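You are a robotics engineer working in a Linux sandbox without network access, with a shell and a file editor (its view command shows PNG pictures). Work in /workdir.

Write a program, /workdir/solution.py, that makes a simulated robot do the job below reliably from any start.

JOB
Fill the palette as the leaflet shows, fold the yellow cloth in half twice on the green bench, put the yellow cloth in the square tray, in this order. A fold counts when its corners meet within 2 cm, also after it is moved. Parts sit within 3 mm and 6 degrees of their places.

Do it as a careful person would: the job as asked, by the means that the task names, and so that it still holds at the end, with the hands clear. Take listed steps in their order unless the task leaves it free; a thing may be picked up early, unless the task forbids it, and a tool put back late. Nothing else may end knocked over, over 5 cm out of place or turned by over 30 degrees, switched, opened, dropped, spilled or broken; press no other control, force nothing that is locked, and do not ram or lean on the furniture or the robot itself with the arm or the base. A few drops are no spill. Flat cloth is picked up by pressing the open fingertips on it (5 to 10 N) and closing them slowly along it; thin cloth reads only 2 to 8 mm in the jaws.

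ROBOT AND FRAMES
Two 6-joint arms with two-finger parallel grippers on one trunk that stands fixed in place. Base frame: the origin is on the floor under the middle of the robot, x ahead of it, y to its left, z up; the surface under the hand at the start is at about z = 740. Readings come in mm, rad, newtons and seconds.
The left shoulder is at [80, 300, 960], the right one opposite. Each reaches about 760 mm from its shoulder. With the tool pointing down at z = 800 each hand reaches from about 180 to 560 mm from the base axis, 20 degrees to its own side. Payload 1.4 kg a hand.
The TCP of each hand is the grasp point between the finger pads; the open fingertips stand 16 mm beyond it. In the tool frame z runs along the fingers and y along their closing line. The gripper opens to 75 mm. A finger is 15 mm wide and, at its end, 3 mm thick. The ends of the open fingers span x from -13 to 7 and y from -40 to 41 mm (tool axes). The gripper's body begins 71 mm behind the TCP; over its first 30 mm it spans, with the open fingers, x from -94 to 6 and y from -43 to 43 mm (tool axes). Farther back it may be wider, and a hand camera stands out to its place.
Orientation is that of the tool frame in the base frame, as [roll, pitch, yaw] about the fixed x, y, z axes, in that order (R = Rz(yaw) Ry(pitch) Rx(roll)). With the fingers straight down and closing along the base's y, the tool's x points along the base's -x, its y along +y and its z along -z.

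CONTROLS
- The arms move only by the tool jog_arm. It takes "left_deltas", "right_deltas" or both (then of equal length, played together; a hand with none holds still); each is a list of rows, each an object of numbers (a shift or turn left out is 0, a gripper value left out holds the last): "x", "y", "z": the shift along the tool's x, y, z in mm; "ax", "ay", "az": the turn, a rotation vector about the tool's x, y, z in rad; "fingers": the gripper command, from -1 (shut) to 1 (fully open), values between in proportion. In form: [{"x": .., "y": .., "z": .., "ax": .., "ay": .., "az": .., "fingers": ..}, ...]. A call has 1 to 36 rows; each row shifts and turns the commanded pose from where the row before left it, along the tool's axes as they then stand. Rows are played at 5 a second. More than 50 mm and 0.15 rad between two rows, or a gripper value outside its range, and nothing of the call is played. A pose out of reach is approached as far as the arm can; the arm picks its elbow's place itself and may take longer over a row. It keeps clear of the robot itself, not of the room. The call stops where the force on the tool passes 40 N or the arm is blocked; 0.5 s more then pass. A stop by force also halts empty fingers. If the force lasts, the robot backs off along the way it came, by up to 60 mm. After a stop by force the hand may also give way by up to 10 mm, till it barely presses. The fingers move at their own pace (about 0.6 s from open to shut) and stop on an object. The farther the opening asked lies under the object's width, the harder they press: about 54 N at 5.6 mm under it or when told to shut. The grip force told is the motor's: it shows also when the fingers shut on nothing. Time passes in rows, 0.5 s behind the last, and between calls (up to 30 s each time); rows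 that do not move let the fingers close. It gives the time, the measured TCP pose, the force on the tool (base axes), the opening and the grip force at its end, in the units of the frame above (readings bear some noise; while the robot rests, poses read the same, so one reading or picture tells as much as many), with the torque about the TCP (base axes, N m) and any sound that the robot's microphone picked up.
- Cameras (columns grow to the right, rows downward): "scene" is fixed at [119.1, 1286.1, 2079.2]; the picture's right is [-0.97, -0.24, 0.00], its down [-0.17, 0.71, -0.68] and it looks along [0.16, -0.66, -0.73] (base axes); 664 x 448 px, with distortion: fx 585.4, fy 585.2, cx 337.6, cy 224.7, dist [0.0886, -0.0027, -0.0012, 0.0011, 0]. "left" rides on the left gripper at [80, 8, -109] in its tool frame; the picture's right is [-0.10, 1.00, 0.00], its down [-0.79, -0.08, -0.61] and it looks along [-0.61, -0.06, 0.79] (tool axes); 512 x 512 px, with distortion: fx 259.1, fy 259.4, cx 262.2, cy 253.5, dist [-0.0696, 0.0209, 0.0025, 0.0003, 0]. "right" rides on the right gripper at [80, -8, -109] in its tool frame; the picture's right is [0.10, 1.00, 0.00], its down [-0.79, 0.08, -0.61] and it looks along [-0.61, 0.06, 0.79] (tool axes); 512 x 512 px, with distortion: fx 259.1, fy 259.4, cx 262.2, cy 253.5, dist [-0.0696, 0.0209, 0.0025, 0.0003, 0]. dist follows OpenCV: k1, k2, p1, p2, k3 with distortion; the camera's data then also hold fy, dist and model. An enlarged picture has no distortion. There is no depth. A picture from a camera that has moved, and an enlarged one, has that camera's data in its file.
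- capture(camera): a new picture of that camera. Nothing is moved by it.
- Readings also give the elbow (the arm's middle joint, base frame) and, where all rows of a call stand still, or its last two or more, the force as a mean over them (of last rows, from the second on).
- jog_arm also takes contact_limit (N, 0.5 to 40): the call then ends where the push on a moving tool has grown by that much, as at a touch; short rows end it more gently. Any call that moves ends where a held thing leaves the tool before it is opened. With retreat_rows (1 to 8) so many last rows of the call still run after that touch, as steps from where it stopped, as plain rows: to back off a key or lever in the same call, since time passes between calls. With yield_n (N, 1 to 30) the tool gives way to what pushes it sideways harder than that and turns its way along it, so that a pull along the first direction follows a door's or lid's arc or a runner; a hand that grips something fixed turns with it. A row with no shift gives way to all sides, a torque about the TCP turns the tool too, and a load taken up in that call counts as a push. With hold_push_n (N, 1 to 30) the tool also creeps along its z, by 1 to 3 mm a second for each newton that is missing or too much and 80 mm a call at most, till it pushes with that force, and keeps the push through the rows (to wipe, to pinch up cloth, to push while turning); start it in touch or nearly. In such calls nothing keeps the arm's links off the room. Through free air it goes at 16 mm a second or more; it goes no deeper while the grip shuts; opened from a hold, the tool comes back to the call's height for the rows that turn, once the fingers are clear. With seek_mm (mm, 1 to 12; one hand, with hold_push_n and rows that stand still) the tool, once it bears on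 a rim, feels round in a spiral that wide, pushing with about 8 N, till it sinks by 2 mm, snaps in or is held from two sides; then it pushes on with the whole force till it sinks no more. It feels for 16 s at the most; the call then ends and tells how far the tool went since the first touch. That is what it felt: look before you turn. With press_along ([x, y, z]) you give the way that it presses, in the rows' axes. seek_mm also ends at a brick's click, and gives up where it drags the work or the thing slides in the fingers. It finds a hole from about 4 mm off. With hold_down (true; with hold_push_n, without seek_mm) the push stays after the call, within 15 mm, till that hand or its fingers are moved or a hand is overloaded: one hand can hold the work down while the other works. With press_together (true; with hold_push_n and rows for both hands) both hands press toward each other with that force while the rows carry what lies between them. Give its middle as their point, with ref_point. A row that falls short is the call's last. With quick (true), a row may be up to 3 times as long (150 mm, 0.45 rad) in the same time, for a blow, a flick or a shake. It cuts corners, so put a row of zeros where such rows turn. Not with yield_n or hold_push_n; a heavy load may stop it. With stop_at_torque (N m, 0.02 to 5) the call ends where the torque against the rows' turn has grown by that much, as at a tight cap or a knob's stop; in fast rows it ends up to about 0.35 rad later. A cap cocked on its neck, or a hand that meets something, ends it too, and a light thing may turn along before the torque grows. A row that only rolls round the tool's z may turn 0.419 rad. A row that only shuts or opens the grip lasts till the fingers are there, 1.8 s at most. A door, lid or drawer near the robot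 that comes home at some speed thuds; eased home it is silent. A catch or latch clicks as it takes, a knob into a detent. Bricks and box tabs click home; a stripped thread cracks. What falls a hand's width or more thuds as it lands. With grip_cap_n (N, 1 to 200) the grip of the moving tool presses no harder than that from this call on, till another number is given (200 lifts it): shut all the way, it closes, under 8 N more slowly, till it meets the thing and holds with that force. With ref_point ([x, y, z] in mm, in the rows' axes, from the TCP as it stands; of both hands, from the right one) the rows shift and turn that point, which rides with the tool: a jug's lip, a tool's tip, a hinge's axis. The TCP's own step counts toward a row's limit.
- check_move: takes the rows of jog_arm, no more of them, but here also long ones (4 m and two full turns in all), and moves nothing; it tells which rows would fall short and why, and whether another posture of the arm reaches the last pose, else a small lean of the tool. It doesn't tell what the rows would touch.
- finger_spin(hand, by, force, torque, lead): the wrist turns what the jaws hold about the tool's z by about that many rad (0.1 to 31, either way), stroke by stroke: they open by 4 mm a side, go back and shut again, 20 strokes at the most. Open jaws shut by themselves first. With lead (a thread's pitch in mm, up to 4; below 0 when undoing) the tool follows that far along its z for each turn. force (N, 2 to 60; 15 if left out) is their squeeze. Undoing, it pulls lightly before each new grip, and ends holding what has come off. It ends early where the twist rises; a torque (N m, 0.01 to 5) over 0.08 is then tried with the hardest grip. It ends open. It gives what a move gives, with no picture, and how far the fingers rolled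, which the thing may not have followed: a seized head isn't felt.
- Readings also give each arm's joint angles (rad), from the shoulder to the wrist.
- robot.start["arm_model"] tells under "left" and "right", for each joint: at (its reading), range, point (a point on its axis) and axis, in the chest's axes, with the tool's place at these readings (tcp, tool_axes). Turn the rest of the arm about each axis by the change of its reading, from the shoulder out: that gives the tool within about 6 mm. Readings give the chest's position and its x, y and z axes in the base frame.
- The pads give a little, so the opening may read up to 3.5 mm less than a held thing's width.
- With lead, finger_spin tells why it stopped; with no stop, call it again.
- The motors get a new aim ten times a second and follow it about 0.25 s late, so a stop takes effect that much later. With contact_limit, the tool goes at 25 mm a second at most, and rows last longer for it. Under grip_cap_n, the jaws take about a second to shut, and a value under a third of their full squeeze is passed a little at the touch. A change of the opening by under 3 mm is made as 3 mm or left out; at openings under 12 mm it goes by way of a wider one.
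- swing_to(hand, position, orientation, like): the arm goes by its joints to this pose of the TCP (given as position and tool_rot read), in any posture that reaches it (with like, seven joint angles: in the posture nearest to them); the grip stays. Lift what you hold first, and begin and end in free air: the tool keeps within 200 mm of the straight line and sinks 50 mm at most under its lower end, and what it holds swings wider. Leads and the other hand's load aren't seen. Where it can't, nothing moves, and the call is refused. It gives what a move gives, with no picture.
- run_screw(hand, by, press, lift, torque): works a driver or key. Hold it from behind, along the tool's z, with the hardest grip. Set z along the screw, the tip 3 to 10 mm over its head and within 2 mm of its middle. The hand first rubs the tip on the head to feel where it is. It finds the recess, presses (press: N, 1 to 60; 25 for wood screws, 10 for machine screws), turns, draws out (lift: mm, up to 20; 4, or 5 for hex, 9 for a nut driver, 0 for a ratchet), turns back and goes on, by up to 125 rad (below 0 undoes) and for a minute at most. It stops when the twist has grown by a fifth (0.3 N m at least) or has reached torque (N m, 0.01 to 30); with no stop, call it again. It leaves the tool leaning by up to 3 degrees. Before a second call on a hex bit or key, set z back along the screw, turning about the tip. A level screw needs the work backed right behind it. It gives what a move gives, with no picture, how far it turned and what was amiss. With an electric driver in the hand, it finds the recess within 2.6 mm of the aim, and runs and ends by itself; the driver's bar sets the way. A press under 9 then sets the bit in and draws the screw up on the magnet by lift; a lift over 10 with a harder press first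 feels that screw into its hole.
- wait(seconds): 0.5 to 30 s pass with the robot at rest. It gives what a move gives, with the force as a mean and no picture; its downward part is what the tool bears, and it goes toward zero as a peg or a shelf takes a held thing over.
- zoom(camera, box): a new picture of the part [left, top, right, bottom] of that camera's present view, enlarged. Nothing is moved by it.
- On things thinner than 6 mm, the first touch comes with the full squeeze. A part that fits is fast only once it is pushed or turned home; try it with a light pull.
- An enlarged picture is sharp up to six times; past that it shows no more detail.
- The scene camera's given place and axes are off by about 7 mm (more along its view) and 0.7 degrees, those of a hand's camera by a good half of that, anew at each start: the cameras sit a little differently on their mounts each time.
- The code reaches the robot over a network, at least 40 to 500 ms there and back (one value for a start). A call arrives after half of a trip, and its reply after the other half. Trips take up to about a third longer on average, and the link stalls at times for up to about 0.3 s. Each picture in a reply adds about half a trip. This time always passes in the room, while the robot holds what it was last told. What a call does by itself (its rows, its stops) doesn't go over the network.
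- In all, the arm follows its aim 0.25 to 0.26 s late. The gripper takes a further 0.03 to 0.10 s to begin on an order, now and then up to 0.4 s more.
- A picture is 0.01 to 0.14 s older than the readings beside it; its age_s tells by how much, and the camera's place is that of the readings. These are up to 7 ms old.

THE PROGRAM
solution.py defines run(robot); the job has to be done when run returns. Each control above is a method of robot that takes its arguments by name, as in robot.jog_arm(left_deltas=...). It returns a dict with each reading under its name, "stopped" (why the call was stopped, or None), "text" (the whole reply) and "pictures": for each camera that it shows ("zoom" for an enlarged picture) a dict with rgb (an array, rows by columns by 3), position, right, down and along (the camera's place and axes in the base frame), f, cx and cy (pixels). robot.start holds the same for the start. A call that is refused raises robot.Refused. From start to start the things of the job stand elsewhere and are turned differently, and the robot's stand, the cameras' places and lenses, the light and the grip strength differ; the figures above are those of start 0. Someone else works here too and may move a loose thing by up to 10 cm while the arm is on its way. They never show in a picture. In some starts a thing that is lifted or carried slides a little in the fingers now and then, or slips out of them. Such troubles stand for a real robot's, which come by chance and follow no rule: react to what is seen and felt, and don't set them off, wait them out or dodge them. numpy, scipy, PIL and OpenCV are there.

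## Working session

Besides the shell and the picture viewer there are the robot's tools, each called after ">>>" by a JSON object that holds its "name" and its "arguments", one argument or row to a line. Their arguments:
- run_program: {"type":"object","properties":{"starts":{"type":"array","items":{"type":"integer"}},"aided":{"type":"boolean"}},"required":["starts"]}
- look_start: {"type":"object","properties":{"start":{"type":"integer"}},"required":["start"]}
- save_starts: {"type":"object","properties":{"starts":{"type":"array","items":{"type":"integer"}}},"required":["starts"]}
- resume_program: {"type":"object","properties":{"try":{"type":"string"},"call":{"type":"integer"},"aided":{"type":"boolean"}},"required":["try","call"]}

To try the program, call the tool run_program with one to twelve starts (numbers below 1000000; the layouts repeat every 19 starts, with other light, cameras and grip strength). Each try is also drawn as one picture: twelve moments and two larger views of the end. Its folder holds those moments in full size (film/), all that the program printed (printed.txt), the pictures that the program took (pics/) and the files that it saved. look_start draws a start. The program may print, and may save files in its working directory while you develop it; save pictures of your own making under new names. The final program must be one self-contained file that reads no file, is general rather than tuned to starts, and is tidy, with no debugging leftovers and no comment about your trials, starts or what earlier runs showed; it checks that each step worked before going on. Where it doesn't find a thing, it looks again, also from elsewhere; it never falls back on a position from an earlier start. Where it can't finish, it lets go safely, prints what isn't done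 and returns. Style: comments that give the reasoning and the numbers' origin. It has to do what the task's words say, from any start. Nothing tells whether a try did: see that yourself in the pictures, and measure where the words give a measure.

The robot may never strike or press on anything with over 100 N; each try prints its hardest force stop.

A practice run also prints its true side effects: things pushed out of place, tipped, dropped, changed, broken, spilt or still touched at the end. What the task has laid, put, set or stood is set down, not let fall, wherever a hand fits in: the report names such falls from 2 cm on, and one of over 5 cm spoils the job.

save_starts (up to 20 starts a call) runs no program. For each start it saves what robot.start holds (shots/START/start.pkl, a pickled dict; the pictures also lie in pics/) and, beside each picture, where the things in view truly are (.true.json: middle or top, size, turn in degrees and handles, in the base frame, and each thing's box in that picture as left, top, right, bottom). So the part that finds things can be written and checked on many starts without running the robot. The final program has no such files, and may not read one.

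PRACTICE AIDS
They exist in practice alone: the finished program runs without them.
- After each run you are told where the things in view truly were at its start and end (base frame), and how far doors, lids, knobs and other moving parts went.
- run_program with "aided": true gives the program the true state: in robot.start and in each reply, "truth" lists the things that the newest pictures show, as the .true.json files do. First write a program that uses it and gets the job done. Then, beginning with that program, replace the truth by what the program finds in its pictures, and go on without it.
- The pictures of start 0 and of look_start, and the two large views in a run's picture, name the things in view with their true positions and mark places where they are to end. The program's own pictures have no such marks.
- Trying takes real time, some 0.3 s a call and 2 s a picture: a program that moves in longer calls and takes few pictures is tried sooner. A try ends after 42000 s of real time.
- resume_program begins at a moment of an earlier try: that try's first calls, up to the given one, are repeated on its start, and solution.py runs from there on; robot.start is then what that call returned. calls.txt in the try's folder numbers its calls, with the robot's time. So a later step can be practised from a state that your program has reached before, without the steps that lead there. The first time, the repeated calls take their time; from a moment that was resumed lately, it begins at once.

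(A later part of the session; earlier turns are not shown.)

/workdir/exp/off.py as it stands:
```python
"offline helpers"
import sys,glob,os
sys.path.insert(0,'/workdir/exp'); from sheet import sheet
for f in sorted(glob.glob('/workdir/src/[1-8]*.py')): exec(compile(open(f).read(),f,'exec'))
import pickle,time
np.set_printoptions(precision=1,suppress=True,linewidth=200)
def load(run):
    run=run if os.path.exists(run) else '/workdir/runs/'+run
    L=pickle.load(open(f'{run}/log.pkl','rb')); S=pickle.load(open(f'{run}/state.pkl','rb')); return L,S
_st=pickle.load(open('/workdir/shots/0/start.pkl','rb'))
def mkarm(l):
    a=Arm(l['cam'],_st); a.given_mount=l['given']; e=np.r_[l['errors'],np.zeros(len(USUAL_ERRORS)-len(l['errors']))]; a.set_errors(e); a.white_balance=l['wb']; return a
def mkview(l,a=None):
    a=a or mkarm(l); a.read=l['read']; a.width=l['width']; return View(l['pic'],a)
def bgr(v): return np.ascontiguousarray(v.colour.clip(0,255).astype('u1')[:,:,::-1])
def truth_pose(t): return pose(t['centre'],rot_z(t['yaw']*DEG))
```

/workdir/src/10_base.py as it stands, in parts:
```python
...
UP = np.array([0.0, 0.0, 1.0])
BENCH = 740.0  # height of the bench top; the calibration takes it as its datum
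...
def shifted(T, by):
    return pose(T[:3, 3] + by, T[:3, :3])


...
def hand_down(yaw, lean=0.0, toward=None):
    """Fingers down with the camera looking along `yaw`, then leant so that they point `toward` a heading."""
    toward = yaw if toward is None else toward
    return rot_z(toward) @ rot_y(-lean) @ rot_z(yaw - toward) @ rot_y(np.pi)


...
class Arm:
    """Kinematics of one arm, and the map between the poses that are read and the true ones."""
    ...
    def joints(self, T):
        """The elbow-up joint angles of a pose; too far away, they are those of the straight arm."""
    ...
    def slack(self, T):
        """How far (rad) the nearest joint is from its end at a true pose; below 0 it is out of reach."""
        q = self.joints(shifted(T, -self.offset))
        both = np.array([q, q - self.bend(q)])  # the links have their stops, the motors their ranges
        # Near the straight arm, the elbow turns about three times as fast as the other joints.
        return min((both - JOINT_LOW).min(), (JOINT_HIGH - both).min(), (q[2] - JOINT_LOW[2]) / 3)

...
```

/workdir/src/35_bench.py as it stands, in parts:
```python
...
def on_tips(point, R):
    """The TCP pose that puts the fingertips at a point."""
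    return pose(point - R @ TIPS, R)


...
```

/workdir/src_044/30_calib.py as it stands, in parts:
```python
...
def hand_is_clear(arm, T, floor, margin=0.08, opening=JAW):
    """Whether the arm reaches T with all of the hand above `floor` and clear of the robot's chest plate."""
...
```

View /workdir/v/a.png

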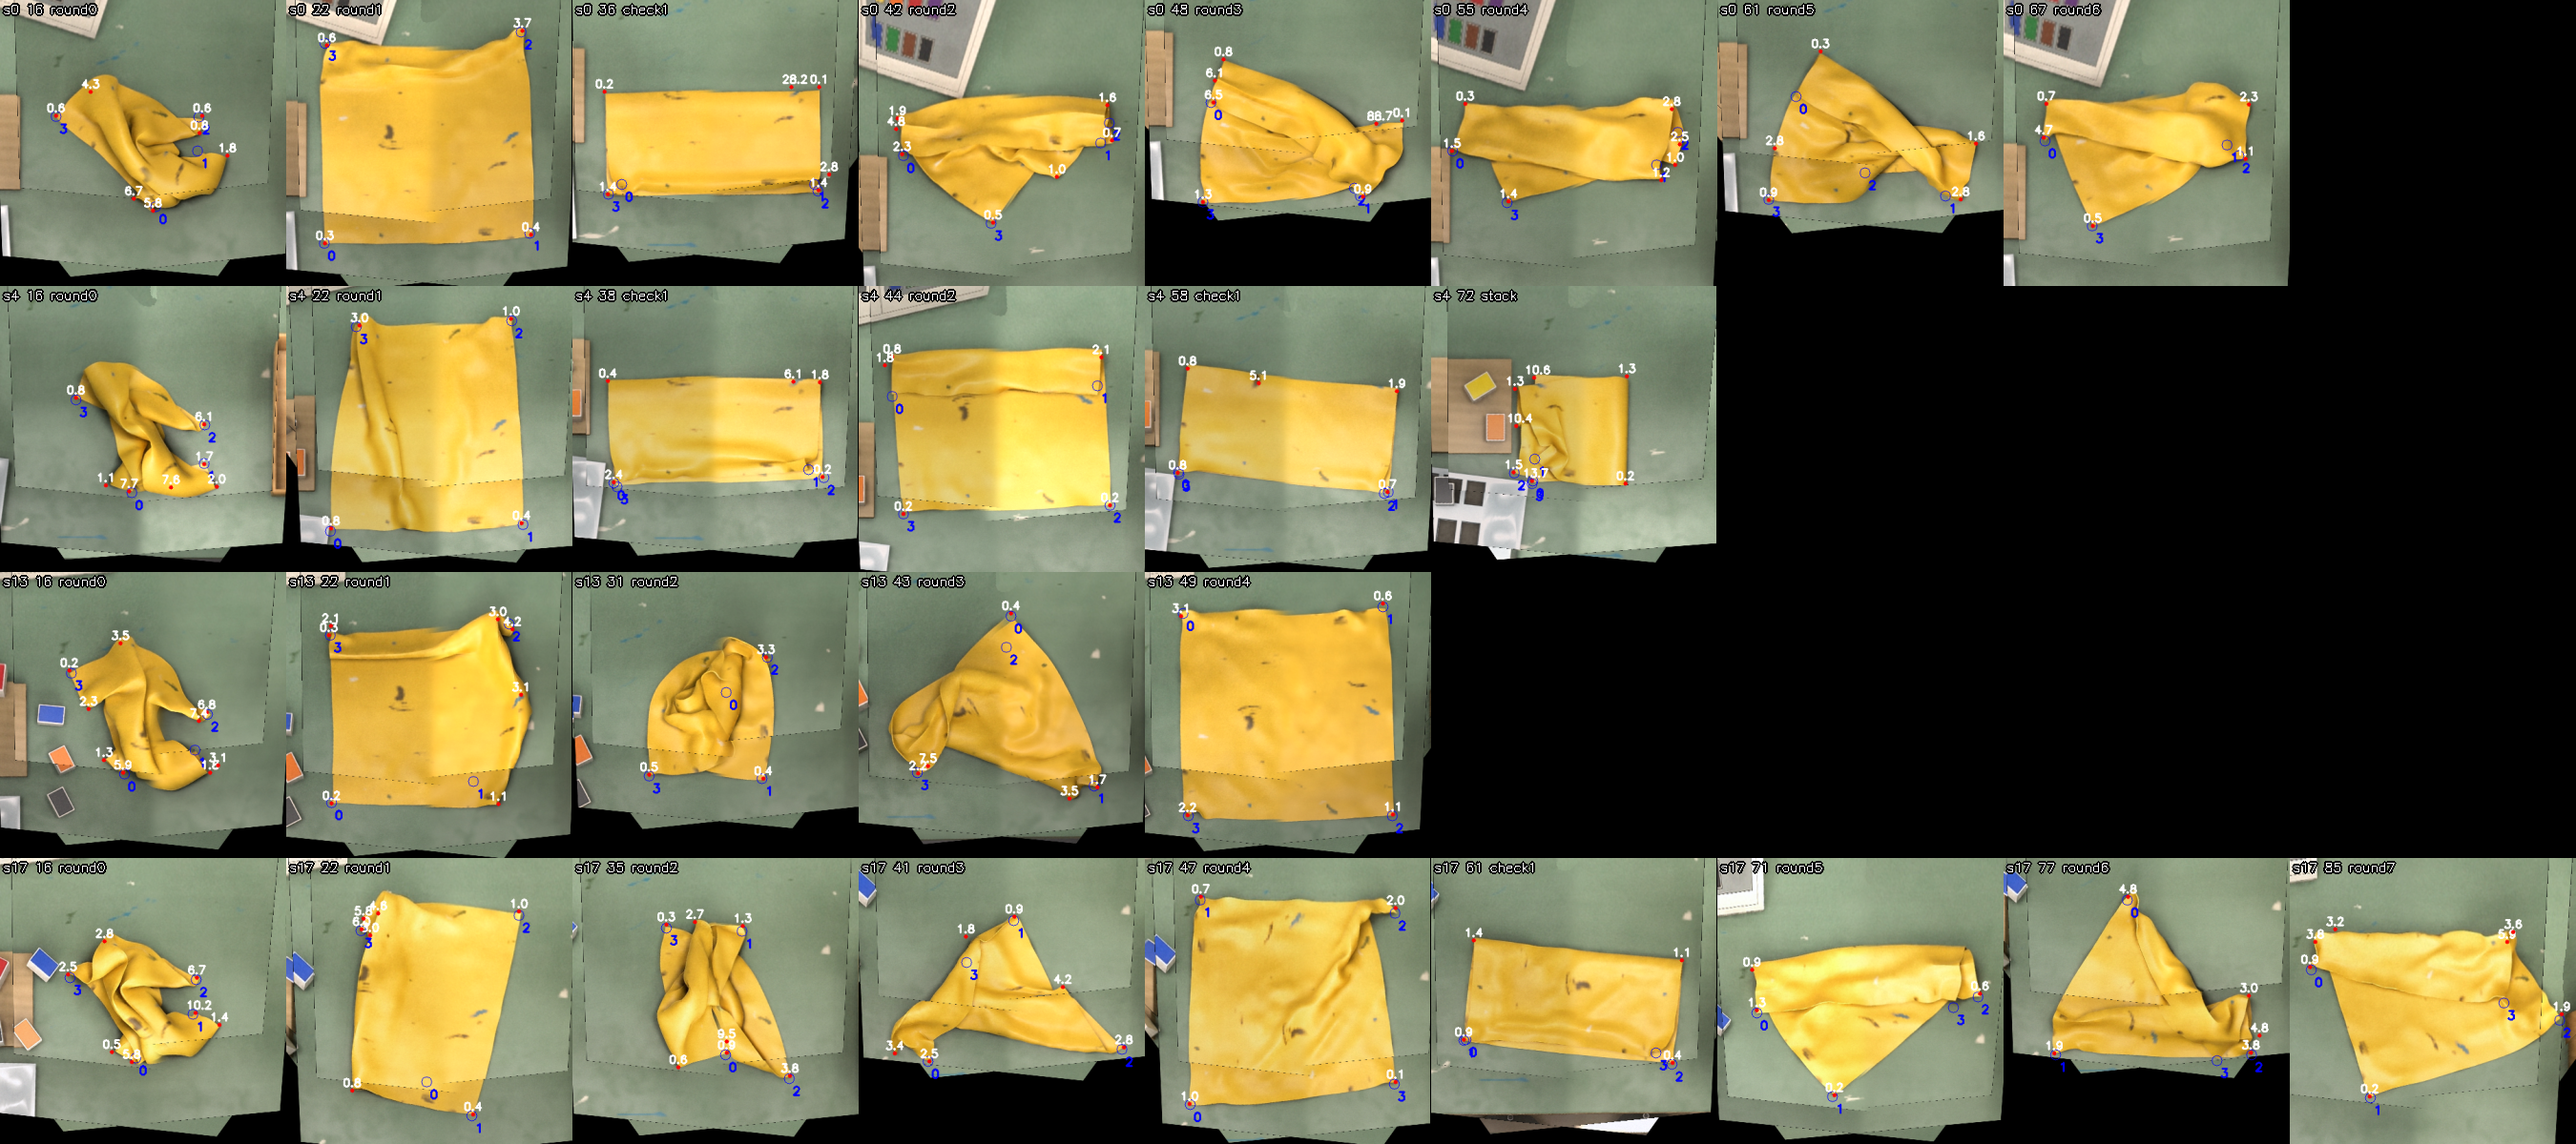

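```bash
cd /workdir; cp -r src src_049
sed -n 140,357p src/10_base.py; grep -n "def hand_is_clear" -A16 src/30_calib.py
```

```text
        self.read = pose(reply[self.name + "_position"], turn)
        self.width = reply[self.name + "_gripper_width"]
        self.force = np.array(reply[self.name + "_ft_force"])

    def set_errors(self, errors):
        """Six joint zero errors, three sags, the camera's shift and turn, and the TCP's error amid its work space."""
        self.errors = errors
        middle = self.joints(pose(self.base + [330, 0, -160], hand_down(0)))
        self.offset = errors[15:18] + (self.forward(middle) - self.forward(middle + self.bend(middle)))[:3, 3]
        self.mount = pose(self.given_mount[:3, 3] + errors[9:12], rot(errors[12:15]) @ self.given_mount[:3, :3])

    def bend(self, q):
        """How far the links stand from their motors: a zero error, and a sag that grows with the lever."""
        upper, fore, hand = np.sin(q[1]), np.sin(q[1] + q[2] - 0.24), np.sin(q[1] + q[2] + q[3])
        levers = [0, upper + 0.6 * fore + 0.2 * hand - 0.8, fore + 0.3 * hand - 0.9, hand, 0, 0]
        return self.errors[:6] + np.r_[0, self.errors[6:9], 0, 0] * levers

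    def forward(self, q):
        pitch = np.cumsum(q[1:4])
        wrist = (rot_y(pitch[0]) @ UP * UPPER_ARM + rot_y(pitch[1]) @ FOREARM
                 + rot_y(pitch[2]) @ UP * WRIST + [SHOULDER_OUT, 0, 0])
        R = rot_z(q[0]) @ rot_y(pitch[2]) @ rot_x(q[4]) @ rot_z(q[5])
        return pose(self.base + rot_z(q[0]) @ wrist + R @ WRIST_TO_TCP, R)

    def joints(self, T):
        """The elbow-up joint angles of a pose; too far away, they are those of the straight arm."""
        wrist = T[:3, 3] - T[:3, :3] @ WRIST_TO_TCP - self.base
        yaw = heading(wrist)
        M = rot_z(-yaw) @ T[:3, :3]
        pitch = np.arctan2(M[0, 2], M[2, 2]) % (2 * np.pi)
        out = norm(wrist[:2]) - SHOULDER_OUT - WRIST * np.sin(pitch)
        up = wrist[2] - WRIST * np.cos(pitch)
        fore = norm(FOREARM)
        bow = np.arccos(np.clip((out ** 2 + up ** 2 - UPPER_ARM ** 2 - fore ** 2) / (2 * UPPER_ARM * fore), -1, 1))
        shoulder = np.arctan2(out, up) - np.arctan2(fore * np.sin(bow), UPPER_ARM + fore * np.cos(bow))
        elbow = bow + np.arctan2(-FOREARM[0], FOREARM[2])
        return np.array([yaw, shoulder, elbow, pitch - shoulder - elbow,
                         -np.arcsin(np.clip(M[1, 2], -1, 1)), np.arctan2(M[1, 0], M[1, 1])])

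    def true_of(self, read):
        q = self.joints(read)
        return shifted(self.forward(q + self.bend(q)), self.offset)

    def motors_for(self, T):
        q = self.joints(shifted(T, -self.offset))
        return q - self.bend(q - self.bend(q))

    def read_of(self, T):
        return self.forward(self.motors_for(T))

    def slack(self, T):
        """How far (rad) the nearest joint is from its end at a true pose; below 0 it is out of reach."""
        q = self.joints(shifted(T, -self.offset))
        both = np.array([q, q - self.bend(q)])  # the links have their stops, the motors their ranges
        # Near the straight arm, the elbow turns about three times as fast as the other joints.
        return min((both - JOINT_LOW).min(), (JOINT_HIGH - both).min(), (q[2] - JOINT_LOW[2]) / 3)

    def within_reach(self, T):
        """A waypoint in free air, or the nearest that the joints allow."""
        if self.slack(T) > 0.02:
            return T
        q = np.clip(self.joints(shifted(T, -self.offset)), JOINT_LOW + 0.12, JOINT_HIGH - 0.12)
        return shifted(self.forward(q), self.offset)

    @property
    def pose(self):
        return self.true_of(self.read)

    @property
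    def goal(self):
        """The true pose that the present command stands for."""
        return self.true_of(self.aim)

    def between(self, start, q_end, share):
        """A straight line for the TCP, with the turn of a move by joints, which never winds the wrist up."""
        q_start = self.joints(start)
        by_joints = self.forward(q_start + share * (q_end - q_start))
        straight = pose((1 - share) * start[:3, 3] + share * self.forward(q_end)[:3, 3], by_joints[:3, :3])
        for part in np.linspace(1, 0, 11):
            T = shifted(by_joints, part * (straight[:3, 3] - by_joints[:3, 3]))
            q = self.joints(T)
            if np.all(q > JOINT_LOW) and np.all(q < JOINT_HIGH):
                break
        return T


class Rig:
    """The robot: moves in true poses, and pictures with true camera poses."""

    def __init__(self, robot):
        self.robot = robot
        self.left, self.right = Arm("left", robot.start), Arm("right", robot.start)
        self.arms = (self.left, self.right)
        self.moved = False

    def other(self, arm):
        return self.right if arm is self.left else self.left

    def take(self, reply):
        for arm in self.arms:
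            arm.update(reply)
        return reply

    def wait(self, seconds=0.5):
        self.take(self.robot.wait(seconds=seconds))

    def rest(self):
        """Waits till the hands stand still. Once they were seen to swing, one calm reading may be chance."""
        needed = int(self.moved)
        for _ in range(12):
            if needed == 0:
                break
            before = [arm.read for arm in self.arms]
            self.wait()
            gone = max(norm(arm.read[:3, 3] - T[:3, 3]) for arm, T in zip(self.arms, before))
            needed = needed - 1 if gone < 0.5 else 1 + (gone > 1.5)
        self.moved = False

    def send(self, rows, **options):
        """Plays rows ({arm: list}); gives why they were stopped, or None."""
        self.moved = True
        for first in range(0, len(next(iter(rows.values()))), CALL_ROWS):
            deltas = {arm.name + "_deltas": part[first:first + CALL_ROWS] for arm, part in rows.items()}
            reply = self.take(self.robot.jog_arm(**deltas, **options))
            if reply["stopped"] or "out of reach" in reply["text"]:
                return reply["stopped"] or "the hand fell short"
        return None

    def play(self, paths, step=ROW_MM, opening=None, loaded=False, **options):
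        """Moves the arms together through true poses ({arm: [poses]}), `step` mm a row at most.

        `opening` holds for the whole move, or is a list with one for each pose. `loaded` tells
        that the hands are meant to end held back by something.
        """
        aims, openings = {arm: [arm.aim] for arm in paths}, []
        for index, ends in enumerate(zip(*paths.values())):
            if any(arm.slack(T) < 0 for arm, T in zip(paths, ends)):
                raise Disturbed("a pose is out of reach")
            goals = [arm.motors_for(T) for arm, T in zip(paths, ends)]
            count = 1
            while True:
                legs = [[aims[arm][-1]] + [arm.between(aims[arm][-1], q, (i + 1) / count) for i in range(count)]
                        for arm, q in zip(paths, goals)]
                steps = [inverse(a) @ b for leg in legs for a, b in zip(leg, leg[1:])]
                turns = [np.abs(np.diff([arm.joints(T) for T in leg], axis=0)).max() for arm, leg in zip(paths, legs)]
                excess = max(max(norm(d[:3, 3]) / step, norm(rot_vector(d[:3, :3])) / ROW_RAD) for d in steps)
                excess = max(excess, min(max(turns) / ROW_JOINT, 30 / count)) / (3 if options.get("quick") else 1)
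                if excess <= 1:
                    break
                count = int(np.ceil(count * excess))
            for arm, leg in zip(paths, legs):
                aims[arm] += leg[1:]
            openings += [opening[index] if np.ndim(opening) else opening] * count
        rows = {arm: [] for arm in aims}
        for arm, chain in aims.items():
            for a, b, width in zip(chain, chain[1:], openings):
                arm.opening, d = arm.opening if width is None else width, inverse(a) @ b
                rows[arm].append(row(d[:3, 3], rot_vector(d[:3, :3]), arm.opening))
        stopped = self.send(rows, **options)
        for arm, chain in aims.items():
            # The robot doesn't tell its command, and shifts it at stops and after pressing. In free
            # air the tool rests within 5 mm of it, so the readings draw the belief back.
            miss = inverse(chain[-1]) @ arm.read
            share = 1.0 if stopped else 0.0 if loaded else 1.0 if norm(miss[:3, 3]) > 7 else 0.4
            arm.aim = chain[-1] @ pose(share * miss[:3, 3], rot(share * rot_vector(miss[:3, :3])))
        return stopped

    def move_both(self, paths, **options):
        stopped = self.play(paths, **options)
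        if stopped:
            raise Disturbed(stopped)

    def move(self, arm, *path, **options):
        self.move_both({arm: list(path)}, **options)

    def settle(self, goals, within=1.5, tries=4):
        """Takes out what the joints' friction leaves between the hands and their poses ({arm: pose})."""
        for _ in range(tries):
            off = {arm: [T] for arm, T in goals.items() if norm(T[:3, 3] - arm.pose[:3, 3]) > within}
            if not off:
                return
            for arm in off:
                arm.aim = arm.read
            self.move_both(off)

    def fingers(self, arms, opening, rows=1, **options):
        """Brings the jaws to an opening, evenly over so many rows."""
        steps = {arm: [{"fingers": finger_command(w)} for w in np.linspace(arm.opening, opening, rows + 1)[1:]] for arm in arms}
        for arm in arms:
            arm.opening = opening
        return self.send(steps, **options)

    def look(self, arm, point=None, span=None):
        """A picture of a hand's camera; with a point, enlarged so that it is `span` mm wide there."""
        self.rest()  # a picture is older than the pose that comes with it
        if point is None:
            picture = self.robot.capture(camera=arm.name)["pictures"][arm.name]
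        else:
            local = apply(inverse(arm.pose @ arm.mount), point)
            half = np.clip(span / 2 * arm.lens.focal[0] / norm(local), 43, 255)
            middle = np.clip(arm.lens.pixels(local), half, 512 - half)
            box = [int(v) for v in (*(middle - half), *(middle + half))]
            picture = self.robot.zoom(camera=arm.name, box=box)["pictures"]["zoom"]
        arm.read = camera_pose(picture) @ inverse(arm.given_mount)
        return View(picture, arm)


def finger_command(opening):
    return float(np.clip(2 * opening / JAW - 1, -1, 1))


def row(shift, turn, opening):
    return dict(zip(("x", "y", "z", "ax", "ay", "az", "fingers"), map(float, [*shift, *turn, finger_command(opening)])))


def camera_pose(picture):
    axes = np.column_stack([picture["right"], picture["down"], picture["along"]])
    return pose(picture["position"], Rotation.from_matrix(axes).as_matrix())
106:def hand_is_clear(arm, T, floor, margin=0.08, opening=JAW):
107-    """Whether the arm reaches T with all of the hand above `floor` and clear of the robot's chest plate."""
108-    hand = hand_points(opening)
109-    x, _, z = apply(T, hand).T
110-    # The plate reaches to x = 130. Below z = 850 the robot keeps its hands, as it reads them, beyond x = 159.
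111-    if z.min() < floor or np.any((z < 1100) & (x < 140)) or arm.slack(T) < margin:
112-        return False
113-    return not np.any((z < 862) & (apply(arm.read_of(T), hand)[:, 0] < 162))
114-
115-
116-def camera_on(arm, R, target, distance, ray=(0.0, -0.42)):
117-    """The TCP pose, turned as R, whose camera has `target` at that distance along a ray (x, y at depth 1)."""
118-    return pose(target - R @ apply(arm.mount, unit([*ray, 1]) * distance), R)
119-
120-
121-def calibration_poses(arm, palette, count):
122-    """Poses that see all the palette and, together, tell most about the arm's errors."""
```

```bash
cd /workdir; python3 - <<'E'
exec(open('exp/off.py').read())
a=Arm('left',_st)
for x in (285,300,315):
  for yaw in (-0.3,-0.15,0,0.2,0.4):
    out=[]
    for lean in (0,0.05,0.1,0.15):
        best=None
        for y in np.arange(-40,-200,-2):
            T=on_tips(np.array([x,y,BENCH]),hand_down(yaw,lean))
            if all(hand_is_clear(a,shifted(T,UP*u),BENCH-25,0.03,36) for u in (-8,15)): best=y
        out.append(best)
    print(x,yaw,out)
T=on_tips(np.array([300,-90,BENCH]),hand_down(0,0)); print(a.joints(T),a.slack(T))
np.set_printoptions(precision=2)
for y in (-60,-80,-100,-110): T=on_tips(np.array([300,y,BENCH]),hand_down(0,0)); print(y,a.joints(T),a.slack(T))
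E
```

```text
285 -0.3 [np.int64(-140), np.int64(-152), np.int64(-162), np.int64(-172)]
285 -0.15 [np.int64(-146), np.int64(-156), np.int64(-164), np.int64(-172)]
285 0 [np.int64(-152), np.int64(-160), np.int64(-166), np.int64(-174)]
285 0.2 [np.int64(-162), np.int64(-166), np.int64(-170), np.int64(-174)]
285 0.4 [np.int64(-172), np.int64(-174), np.int64(-176), np.int64(-176)]
300 -0.3 [np.int64(-132), np.int64(-142), np.int64(-154), np.int64(-164)]
300 -0.15 [np.int64(-138), np.int64(-146), np.int64(-156), np.int64(-164)]
300 0 [np.int64(-144), np.int64(-152), np.int64(-158), np.int64(-166)]
300 0.2 [np.int64(-152), np.int64(-158), np.int64(-162), np.int64(-166)]
300 0.4 [np.int64(-164), np.int64(-166), np.int64(-166), np.int64(-168)]
315 -0.3 [np.int64(-122), np.int64(-134), np.int64(-144), np.int64(-156)]
315 -0.15 [np.int64(-128), np.int64(-138), np.int64(-148), np.int64(-156)]
315 0 [np.int64(-134), np.int64(-142), np.int64(-150), np.int64(-158)]
315 0.2 [np.int64(-144), np.int64(-148), np.int64(-154), np.int64(-158)]
315 0.4 [np.int64(-154), np.int64(-156), np.int64(-158), np.int64(-160)]
[-0.9  1.1  1.1  0.9 -0.  -0.9] 0.2316580987893179
-60 [-0.9   0.95  1.34  0.85 -0.   -0.9 ] 0.29579655717392445
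-80 [-0.93  1.02  1.21  0.91 -0.   -0.93] 0.25454476273062293
-100 [-0.95  1.09  1.07  0.98 -0.   -0.95] 0.20679345448037703
-110 [-0.96  1.13  0.99  1.02 -0.   -0.96] 0.17937432300068923
```

```bash
cd /workdir; for r in 032 033 034 035 036; do for d in runs/${r}_start*; do f=$d/notes.txt; [ -f $f ] || continue; awk '/^FOLD1/{buf=""; on=1} on{buf=buf"\n"$0} END{print buf}' $f | grep -i -e "plough" -e "pinch left" -e "^FOLD2" -e "  up " | sed 's/array//g; s/  */ /g' | cut -c1-190 | sed "s|^|${d#runs/} |"; done; done | head -70; grep -n "def fold_again" -A50 src_034/70_fold.py | cut -c1-200
```

```text
033_start0  PLOUGH 40 slid [3.8 7.7 5.8] w 3.1 lean 0.1 -0.07 [[-11, -13, -2], [5, 9, 13], [15, 12, 14], [-5, -11, 0]] held [[34, 272, 45], [18, -4, 1], [16, -4, 3], [14, 277, 56]]
033_start0  PLOUGH 38 slid [-3.1 17.9 0.6] w 2.8 lean 0.3 -0.07 [[6, -1, -1], [0, 0, 0], [0, 0, 0], [5, -3, 0]] held [[105, 251, 88], [111, 6, 32], [109, 4, 31], [83, 253, 89]]
033_start0  PLOUGH 44 slid [-4.1 18.9 1. ] w 2.4 lean 0.3 -0.07 [[1, -1, 0], [0, 0, 0], [0, 0, 0], [0, 0, 0]] held [[103, 241, 91], [110, -2, 32], [108, -4, 31], [82, 244, 91]]
033_start0  PLOUGH 50 slid [-3.7 23.7 0.9] w 2.8 lean 0.3 -0.07 [[1, 0, 0], [0, 0, 0], [0, 0, 0], [1, 0, 0]] held [[98, 235, 89], [105, -7, 29], [103, -9, 28], [77, 238, 89]]
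033_start10  PLOUGH 40 slid [5.5 7.5 5.2] w 2.8 lean 0.2 -0.08 [[-5, -13, 0], [34, 9, 15], [27, 17, 19], [-6, -11, -1]] held [[47, 279, 38], [-3, -1, -2], [23, 1, -3], [54, 272, 24]]
033_start10  PLOUGH 46 slid [5.2 5.6 5.3] w 3.6 lean 0.25 -0.08 [[-2, -6, 0], [5, -14, -2], [16, -8, -11], [-3, -5, 0]] held [[58, 274, 27], [30, -23, -16], [39, -26, 4], [65, 268, 13]]
033_start10  PLOUGH 38 slid [-2. 16. -2.4] w 2.6 lean 0.3 -0.08 [[4, -1, 0], [0, 1, 0], [0, 0, 0], [4, -1, -1]] held [[92, 271, 86], [90, 40, 2], [102, 14, 12], [106, 265, 79]]
033_start10  PLOUGH 44 slid [-2.1 19.4 -2.3] w 2.2 lean 0.3 -0.08 [[6, -2, -1], [0, 0, 0], [0, 0, 0], [6, -2, 0]] held [[89, 255, 84], [95, 25, 2], [107, 0, 13], [103, 249, 76]]
033_start10  PLOUGH 50 slid [-2.6 20.3 -2.4] w 3.0 lean 0.3 -0.08 [[5, -2, 1], [-1, 0, 1], [-2, 3, -1], [4, -1, 0]] held [[83, 253, 79], [91, 25, 0], [103, 4, 13], [98, 247, 72]]
033_start10 FOLD2 [[304, 155, 742], [301, 206, 743], [303, 196, 755], [299, 154, 741]] d [ 5 16 43 44 51 52] 0.29 758.0
033_start10  PLOUGH 44 slid [ 6.8 25.7 -1.2] w 10.0 lean 0.0 -0.08 [[-3, 13, 0], [-3, 9, 0], [-5, 5, -1], [-3, 13, 0]] held [[84, 97, 32], [90, 143, 40], [91, 130, 29], [88, 95, 33]]
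033_start14  PLOUGH 40 slid [1.7 2.3 5.8] w 3.4 lean 0.0 -0.06 [[-13, -15, -4], [1, 11, -3], [11, 9, 11], [-13, -11, -2]] held [[13, 281, 56], [22, 3, 19], [26, -2, 9], [21, 276, 52]]
033_start14  PLOUGH 38 slid [-0.3 6.1 -1.2] w 3.4 lean 0.3 -0.06 [[12, -7, 1], [0, 0, 0], [1, 1, 0], [12, -6, 0]] held [[73, 278, 83], [101, 13, 41], [109, 20, 34], [80, 274, 83]]
033_start14 FOLD2 [[335, 189, 741], [336, 212, 761], [341, 189, 765], [329, 180, 741]] d [11 24 25 28 30 38] 0.27 772.0
033_start14  PLOUGH 44 slid [ 5.1 14.7 -0.9] w 4.2 lean 0.0 -0.16 [[-7, -10, 0], [-10, -10, 0], [-8, -9, 2], [-6, -11, 0]] held [[65, 94, 35], [73, 122, 22], [73, 104, 22], [68, 84, 33]]
033_start14  PLOUGH 50 slid [ 5.2 15.8 -0.7] w 9.5 lean 0.0 -0.16 [[-5, -13, 0], [-8, -13, 0], [-6, -13, 0], [-4, -14, 0]] held [[71, 74, 31], [83, 100, 17], [81, 83, 17], [73, 62, 28]]
033_start19  PLOUGH 40 slid [2.8 0.5 6.5] w 8.7 lean 0.2 -0.01 [[-10, -10, -3], [-2, -6, 5], [10, -12, 0], [-6, -7, 0]] held [[42, 285, 34], [22, -16, 4], [27, -22, 13], [32, 290, 44]]
033_start19  PLOUGH 38 slid [-1.6 17.8 -0. ] w 4.2 lean 0.3 -0.01 [[6, 0, 0], [0, 0, 0], [0, 0, 0], [4, -1, 0]] held [[97, 270, 89], [98, 3, 20], [111, -3, 32], [85, 273, 93]]
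033_start19 FOLD2 [[279, 157, 741], [284, 169, 760], [281, 137, 752], [294, 163, 741]] d [16 22 23 23 31 33] 0.26 768.0
033_start19  PLOUGH 44 slid [ 5.1 26.7 -0.7] w 11.8 lean 0.0 0.0 [[-8, 1, 0], [-8, 2, 0], [-6, 3, -1], [-8, 2, 0]] held [[100, 100, 33], [97, 119, 23], [97, 85, 20], [87, 108, 35]]
033_start2  PLOUGH 40 slid [5.1 6.5 7. ] w 4.8 lean 0.2 -0.04 [[-8, -9, 2], [4, 8, 11], [16, -1, -3], [-3, -8, 0]] held [[40, 282, 35], [12, -2, -2], [22, -19, 14], [47, 278, 30]]
033_start2  PLOUGH 38 slid [-0.6 13.4 -0.5] w 2.7 lean 0.3 -0.04 [[6, -4, 0], [0, 1, 0], [0, 0, -1], [6, -3, 0]] held [[104, 274, 83], [102, 27, 24], [104, -2, 27], [113, 271, 82]]
033_start2  PLOUGH 44 slid [-2.6 16.5 -0.5] w 3.4 lean 0.3 -0.04 [[6, -3, 1], [0, 0, 0], [0, 0, 0], [6, -3, 0]] held [[93, 267, 80], [97, 23, 24], [101, -6, 27], [102, 264, 81]]
033_start2 FOLD2 [[316, 165, 743], [319, 183, 741], [316, 177, 756], [311, 167, 741]] d [ 6 16 18 18 18 19] 0.27 761.0
033_start2  PLOUGH 44 slid [ 9.9 27.6 -0.5] w 9.2 lean 0.0 -0.07 [[11, 9, 0], [11, 9, 0], [11, 8, 0], [10, 9, 0]] held [[76, 104, 32], [73, 123, 38], [75, 119, 24], [81, 106, 34]]
033_start21  PLOUGH 40 slid [5.4 6.9 7.3] w 2.9 lean 0.2 -0.04 [[-4, -13, 1], [9, 5, 24], [37, 11, 24], [-7, -13, 0]] held [[45, 282, 41], [16, -3, -13], [9, -3, -4], [54, 274, 26]]
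033_start21  PLOUGH 38 slid [ 0.5 16. -0.6] w 3.1 lean 0.3 -0.04 [[8, -3, 0], [0, 0, 0], [0, 0, 0], [8, -2, 0]] held [[84, 271, 85], [83, 40, 24], [83, 24, 15], [99, 264, 77]]
033_start21 FOLD2 [[288, 158, 748], [314, 184, 746], [302, 165, 760], [282, 154, 746]] d [ 7 20 26 27 37 44] 0.27 770.0
033_start21  PLOUGH 44 slid [ 4.6 25.9 -0.6] w 9.1 lean 0.0 0.0 [[-20, -15, -1], [-30, -10, 0], [-23, -10, 2], [-19, -14, -1]] held [[109, 81, 28], [96, 120, 31], [94, 103, 23], [109, 77, 30]]
033_start28  PLOUGH 40 slid [ 8.2 -3.1 12.6] w 2.4 lean 0.2 -0.02 [[-15, -25, 2], [17, -18, 13], [19, -11, 0], [-7, -19, -1]] held [[60, 277, 42], [22, -19, 0], [35, -22, 17], [67, 282, 47]]
033_start28  PLOUGH 46 slid [3.3 1.1 7.4] w 3.5 lean 0.15 -0.02 [[1, 0, 0], [12, 3, 18], [19, 6, 21], [1, 0, 0]] held [[48, 268, 45], [27, -5, -10], [28, -11, -4], [54, 272, 51]]
033_start4  PLOUGH 40 slid [14.4 -7.1 8.8] w 2.5 lean 0.45 -0.36 [[-8, -37, -2], [29, -25, 23], [38, -21, 18], [-3, -35, 0]] held [[122, 235, -37], [11, -24, -19], [11, -22, -11], [146, 239, -20]]
033_start4  PLOUGH 46 slid [13.4 -7.2 8.6] w 4.2 lean 0.55 -0.21 [[0, -2, 0], [13, -20, 0], [24, -20, 16], [1, -2, 0]] held [[90, 253, -30], [44, -4, -17], [15, -21, -23], [114, 259, -14]]
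033_start6  PLOUGH 40 slid [4. 7.4 6.5] w 4.0 lean 0.15 -0.07 [[-5, -11, -4], [5, -5, 3], [12, 14, 8], [-3, -9, 0]] held [[55, 273, 43], [31, -18, 6], [35, -6, 7], [4, 270, 55]]
033_start6  PLOUGH 38 slid [-2. 17.8 -2.6] w 2.6 lean 0.3 -0.07 [[8, -4, 3], [0, 0, 0], [0, 0, 0], [5, -5, 0]] held [[102, 263, 91], [107, 1, 13], [110, 0, 36], [55, 258, 79]]
033_start6  PLOUGH 44 slid [-4. 17.9 -2.6] w 2.9 lean 0.3 -0.07 [[9, -1, 6], [0, 0, 0], [0, -1, 0], [1, -1, 0]] held [[99, 261, 80], [108, -2, 14], [112, -3, 36], [57, 254, 75]]
033_start6 FOLD2 [[295, 167, 741], [299, 177, 742], [296, 171, 755], [346, 149, 741]] d [11 15 15 54 55 56] 0.25 763.0
033_start6  PLOUGH 44 slid [ 8.7 27.4 -1.6] w 10.2 lean 0.0 -0.06 [[-4, 5, 0], [-5, 5, 0], [-2, 2, 0], [-1, 11, 0]] held [[94, 102, 33], [92, 112, 34], [92, 105, 19], [39, 92, 31]]
033_start9  PLOUGH 40 slid [2.9 3.9 7.2] w 3.1 lean 0.15 -0.01 [[-15, -16, -3], [19, 7, 24], [17, 8, 22], [-3, -16, 0]] held [[48, 278, 56], [-1, -1, -5], [16, -4, -3], [22, 277, 62]]
033_start9  PLOUGH 38 slid [-2.3 8.2 2.7] w 2.5 lean 0.3 -0.01 [[5, -5, -1], [0, 0, 0], [0, 0, 0], [6, -5, 0]] held [[107, 278, 106], [84, 34, 24], [103, 30, 31], [80, 278, 98]]
033_start9  PLOUGH 44 slid [-5.7 7.1 2.6] w 5.3 lean 0.3 -0.01 [[8, -5, -1], [0, 0, 0], [0, 0, 0], [9, -6, 0]] held [[91, 273, 100], [76, 34, 22], [94, 30, 29], [63, 272, 91]]
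033_start9 FOLD2 [[276, 147, 741], [316, 171, 741], [305, 139, 775], [306, 144, 741]] d [29 30 34 45 47 48] 0.24 779.0
033_start9  PLOUGH 44 slid [ 2.5 10.7 1.5] w 10.5 lean 0.0 0.0 [[-10, -11, 0], [-14, -10, 0], [-8, -9, 2], [-10, -7, 0]] held [[90, 99, 35], [60, 131, 41], [60, 99, 13], [60, 100, 35]]
034_start0  PLOUGH 40 slid [5.3 2.4 6.3] w 2.4 lean 0.2 0.04 [[-10, -14, 0], [12, -16, -2], [8, -7, 0], [-4, -13, 0]] held [[59, 268, 32], [25, -25, 13], [29, -14, 13], [32, 290, 34]]
034_start0  PLOUGH 38 slid [-3.8 16.9 1.8] w 2.4 lean 0.3 0.04 [[3, 5, 0], [2, 0, 2], [3, 0, -3], [7, 2, 0]] held [[108, 257, 91], [93, -10, 18], [92, -13, 44], [80, 276, 79]]
034_start0  up [[259, 154, 746], [302, -98, 807], [317, -132, 745], [289, 173, 752]] d [ 36 72 263 277 292 306] 0.44 816.0
034_start0 FOLD2 [[255, 155, 744], [251, 141, 751], [293, 41, 775], [287, 174, 749]] d [ 16 38 49 111 124 136] 0.29 777.0
034_start13  PLOUGH 40 slid [2.1 6.8 2.4] w 3.3 lean 0.0 0.03 [[-4, -11, 0], [29, -5, 30], [20, 16, 18], [-5, -12, 0]] held [[54, 277, 50], [20, -13, -14], [11, 0, -3], [28, 281, 51]]
034_start13  PLOUGH 38 slid [-4.6 16.3 -0.2] w 3.3 lean 0.3 0.03 [[5, 1, 2], [0, 1, 0], [0, 0, 0], [6, -1, 0]] held [[102, 264, 94], [91, 21, 9], [82, 20, 26], [75, 266, 88]]
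034_start13  up [[254, 191, 744], [283, -37, 821], [295, -37, 805], [281, 194, 741]] d [ 20 27 240 240 242 244] 0.42 830.0
034_start13 FOLD2 [[255, 195, 741], [246, 209, 748], [268, 194, 746], [281, 195, 741]] d [14 14 18 26 27 38] 0.28 761.0
034_start13  PLOUGH 46 slid [ 4.3 29.3 1.3] w 7.7 lean 0.0 0.07 [[-19, -14, -2], [-23, -19, 0], [-18, -14, -2], [-16, -5, 0]] held [[98, 89, 30], [111, 102, 27], [88, 89, 27], [71, 93, 35]]
034_start19  PLOUGH 40 slid [4. 1.8 7. ] w 2.2 lean 0.25 0.06 [[-4, -14, 2], [19, -11, 0], [10, -10, 0], [-2, -12, 0]] held [[64, 278, 30], [33, -24, 11], [32, -17, 11], [32, 287, 30]]
034_start19  PLOUGH 38 slid [-2.3 15.6 0.2] w 3.1 lean 0.3 0.06 [[5, 1, 3], [0, 0, 0], [0, 0, -2], [5, -1, 0]] held [[113, 267, 93], [108, -3, 18], [105, -15, 39], [86, 274, 79]]
034_start19  up [[255, 148, 747], [288, -99, 803], [313, -147, 758], [286, 156, 753]] d [ 33 70 255 260 301 304] 0.45 822.0
034_start19 FOLD2 [[248, 147, 741], [259, 155, 757], [346, 22, 753], [279, 158, 746]] d [ 21 23 33 152 159 159] 0.28 774.0
034_start2  PLOUGH 40 slid [ 7.8 -1.1 8.2] w 2.5 lean 0.3 0.05 [[-7, -21, -2], [13, -20, 0], [9, -14, 0], [-6, -13, -4]] held [[37, 283, 33], [42, -24, 5], [48, -17, 5], [52, 288, 21]]
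034_start2  PLOUGH 38 slid [-2.3 13.6 2.3] w 4.2 lean 0.3 0.05 [[7, -2, 0], [0, 0, 0], [0, 0, 0], [8, 0, 0]] held [[70, 268, 84], [84, -6, 16], [105, -11, 41], [89, 275, 86]]
034_start2  up [[294, 155, 745], [312, -106, 808], [292, -141, 760], [275, 160, 751]] d [ 21 63 269 275 296 302] 0.4 815.0
034_start2 FOLD2 [[288, 153, 744], [290, 161, 774], [285, 83, 760], [267, 158, 742]] d [22 31 40 72 79 79] 0.24 782.0
034_start2  PLOUGH 46 slid [ 1.3 23.2 2.7] w 7.6 lean 0.0 0.21 [[5, 11, -1], [5, 11, -1], [2, 13, 1], [6, 12, -1]] held [[57, 115, 38], [54, 128, 9], [77, 54, 8], [76, 124, 42]]
034_start21  PLOUGH 40 slid [10.8 5.8 8.3] w 1.8 lean 0.25 0.06 [[-1, -4, 0], [16, 1, 15], [4, -8, 0], [-1, -4, 0]] held [[58, 289, 37], [28, -7, -1], [51, -7, 7], [40, 301, 43]]
034_start21  PLOUGH 38 slid [-2.7 13.3 -0.6] w 4.2 lean 0.3 0.06 [[4, 0, 0], [0, 0, 0], [0, 0, 2], [5, 0, 0]] held [[100, 274, 94], [101, 18, 18], [117, -7, 50], [80, 286, 90]]
034_start21  up [[262, 165, 744], [295, -72, 809], [289, -133, 746], [281, 177, 744]] d [ 22 88 248 258 299 310] 0.44 814.0
034_start21 FOLD2 [[261, 163, 741], [261, 169, 749], [286, 68, 746], [280, 176, 742]] d [ 10 21 23 98 104 108] 0.25 775.0
034_start28  PLOUGH 40 slid [4.6 0. 8.6] w 8.6 lean 0.3 0.07 [[-17, -25, -4], [26, -9, 25], [10, -9, 0], [-3, -12, 0]] held [[81, 273, 29], [19, -17, -11], [39, -16, 9], [51, 289, 37]]
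034_start28  PLOUGH 38 slid [-0.3 12.2 0.9] w 8.4 lean 0.3 0.07 [[0, -1, 1], [0, 0, 0], [0, 0, 0], [3, -1, 0]] held [[127, 263, 102], [101, 21, 15], [104, -13, 42], [93, 279, 92]]
034_start28  up [[235, 139, 739], [296, -97, 805], [305, -150, 749], [269, 157, 741]] d [ 39 78 253 263 298 309] 0.46 817.0
034_start28 FOLD2 [[233, 133, 741], [242, 129, 751], [243, 99, 753], [267, 154, 741]] d [14 30 37 37 40 61] 0.29 764.0
034_start28  PLOUGH 46 slid [ 2. 26.6 0.5] w 9.9 lean 0.0 0.17 [[-9, -12, -2], [-10, -11, 1], [-3, -12, 1], [-12, -7, 0]] held [[113, 99, 35], [105, 97, 21], [103, 66, 13], [78, 120, 37]]
354:    def fold_again(self):
355-        """Turns the right half of the doubled cloth over onto the left half, like a page."""
356-        rig, frame = self.rig, self.cloth.frame()
357-        left, right = rig.arms
358-        way = unit(frame[2] + frame[3] - frame[0] - frame[1])
359-        far = np.cross(way, UP)
360-        lower = self.cloth.corner_near(frame[3], 30)
361-        lower = frame[3] + UP * 6 if lower is None else lower.point + UP * np.clip(lower.height, 0, 20)
362-        waiting = self.sideways(right, frame[1] - way * 130 + UP * 110, way, 0, -0.3)
363-        rig.move_both({left: [above(left), self.sideways(left, frame[0] + way * 60 + far * 30 + UP * 110, way)],
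364-                       right: [above(right), waiting]}, opening=40)
365-        starts = {}
366-        for arm in (left, right)[::DEV_ORDER]:
367-            if arm is left:
368-                corner = self.plough(left, frame[0], far * DEV_ALONG, way, DEV_BITE, 2, 1.5)
369-            else:
370-                self.plough(right, frame[1], -far * 22, way, 38, 2, 1.5, -0.3)
371-            starts[arm] = at_height(tips_of(arm.pose), BENCH)
372-            # Pitched, the first hand makes room for the second one.
373-            pitch = 0.85 if arm is left else -0.85 if len(starts) == 1 else -0.1
374-            lifted = self.sideways(arm, starts[arm] + way * 8 + UP * (30 if arm is left else 26), way, pitch, 0 if arm is left else -0.3)
375-            rig.move(arm, above(arm, BENCH + 14, arm.pose), lifted, step=15)
376-            report('  lifted')
377-        # The ploughs draw the strip along by as much as the hand came to meet it.
378-        lower = lower + way * ((starts[left] - lower) @ way + SIDE - DEV_BITE + BEYOND + 3)
379-        note('   pred', lower)
380-
381-        def over(short, up):
382-            """The hands' poses `short` of where the cloth in their jaws would end on the lower corners."""
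383-            poses = {}
384-            for arm, start in starts.items():
385-                flap = np.clip(SIDE - (lower - start) @ way, 20, 50)
386-                end = at_height(lower, BENCH) - way * flap + far * ((start - corner) @ far)
387-                share = 1 - short / (SIDE - 2 * FLAP)
388-                turns = (0.85 + 0.1 * share, 0.0) if arm is left else (-0.3 - 0.1 * share, 0.3 * share - 0.2)
389-                poses[arm] = self.sideways(arm, start + share * (end - start) + UP * up, way, *turns)
390-            return poses
391-
392-        def go(*stations, step=22):
393-            rig.move_both({arm: [over(*station)[arm] for station in stations] for arm in rig.arms}, step=step)
394-            if min(left.width, right.width) < 1:
395-                raise Disturbed("the cloth slipped out of a hand")
396-
397-        # The fold rolls only one way, so the page stays some 12 mm slack till the lower corners have been seen.
398-        go((215, 62)); report('  up'); rig.look(left, corner, 220)
399-        go((170, 95), (120, 105), (75, 100), (48, 80), (36, 60))
400-        seen = outermost(rig.look(left, lower, 220), lower, unit(way - far), 50)
401-        report('  close'); note('   lower', lower, 'seen', seen, 'log', len(LOG) - 1)
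402-        lower = lower if seen is None else seen
403-        note('   flap', [round(SIDE - (lower - start) @ way) for start in (starts[left], starts[right])])
404-        last = (DEV_SHORT, DEV_H2)
```

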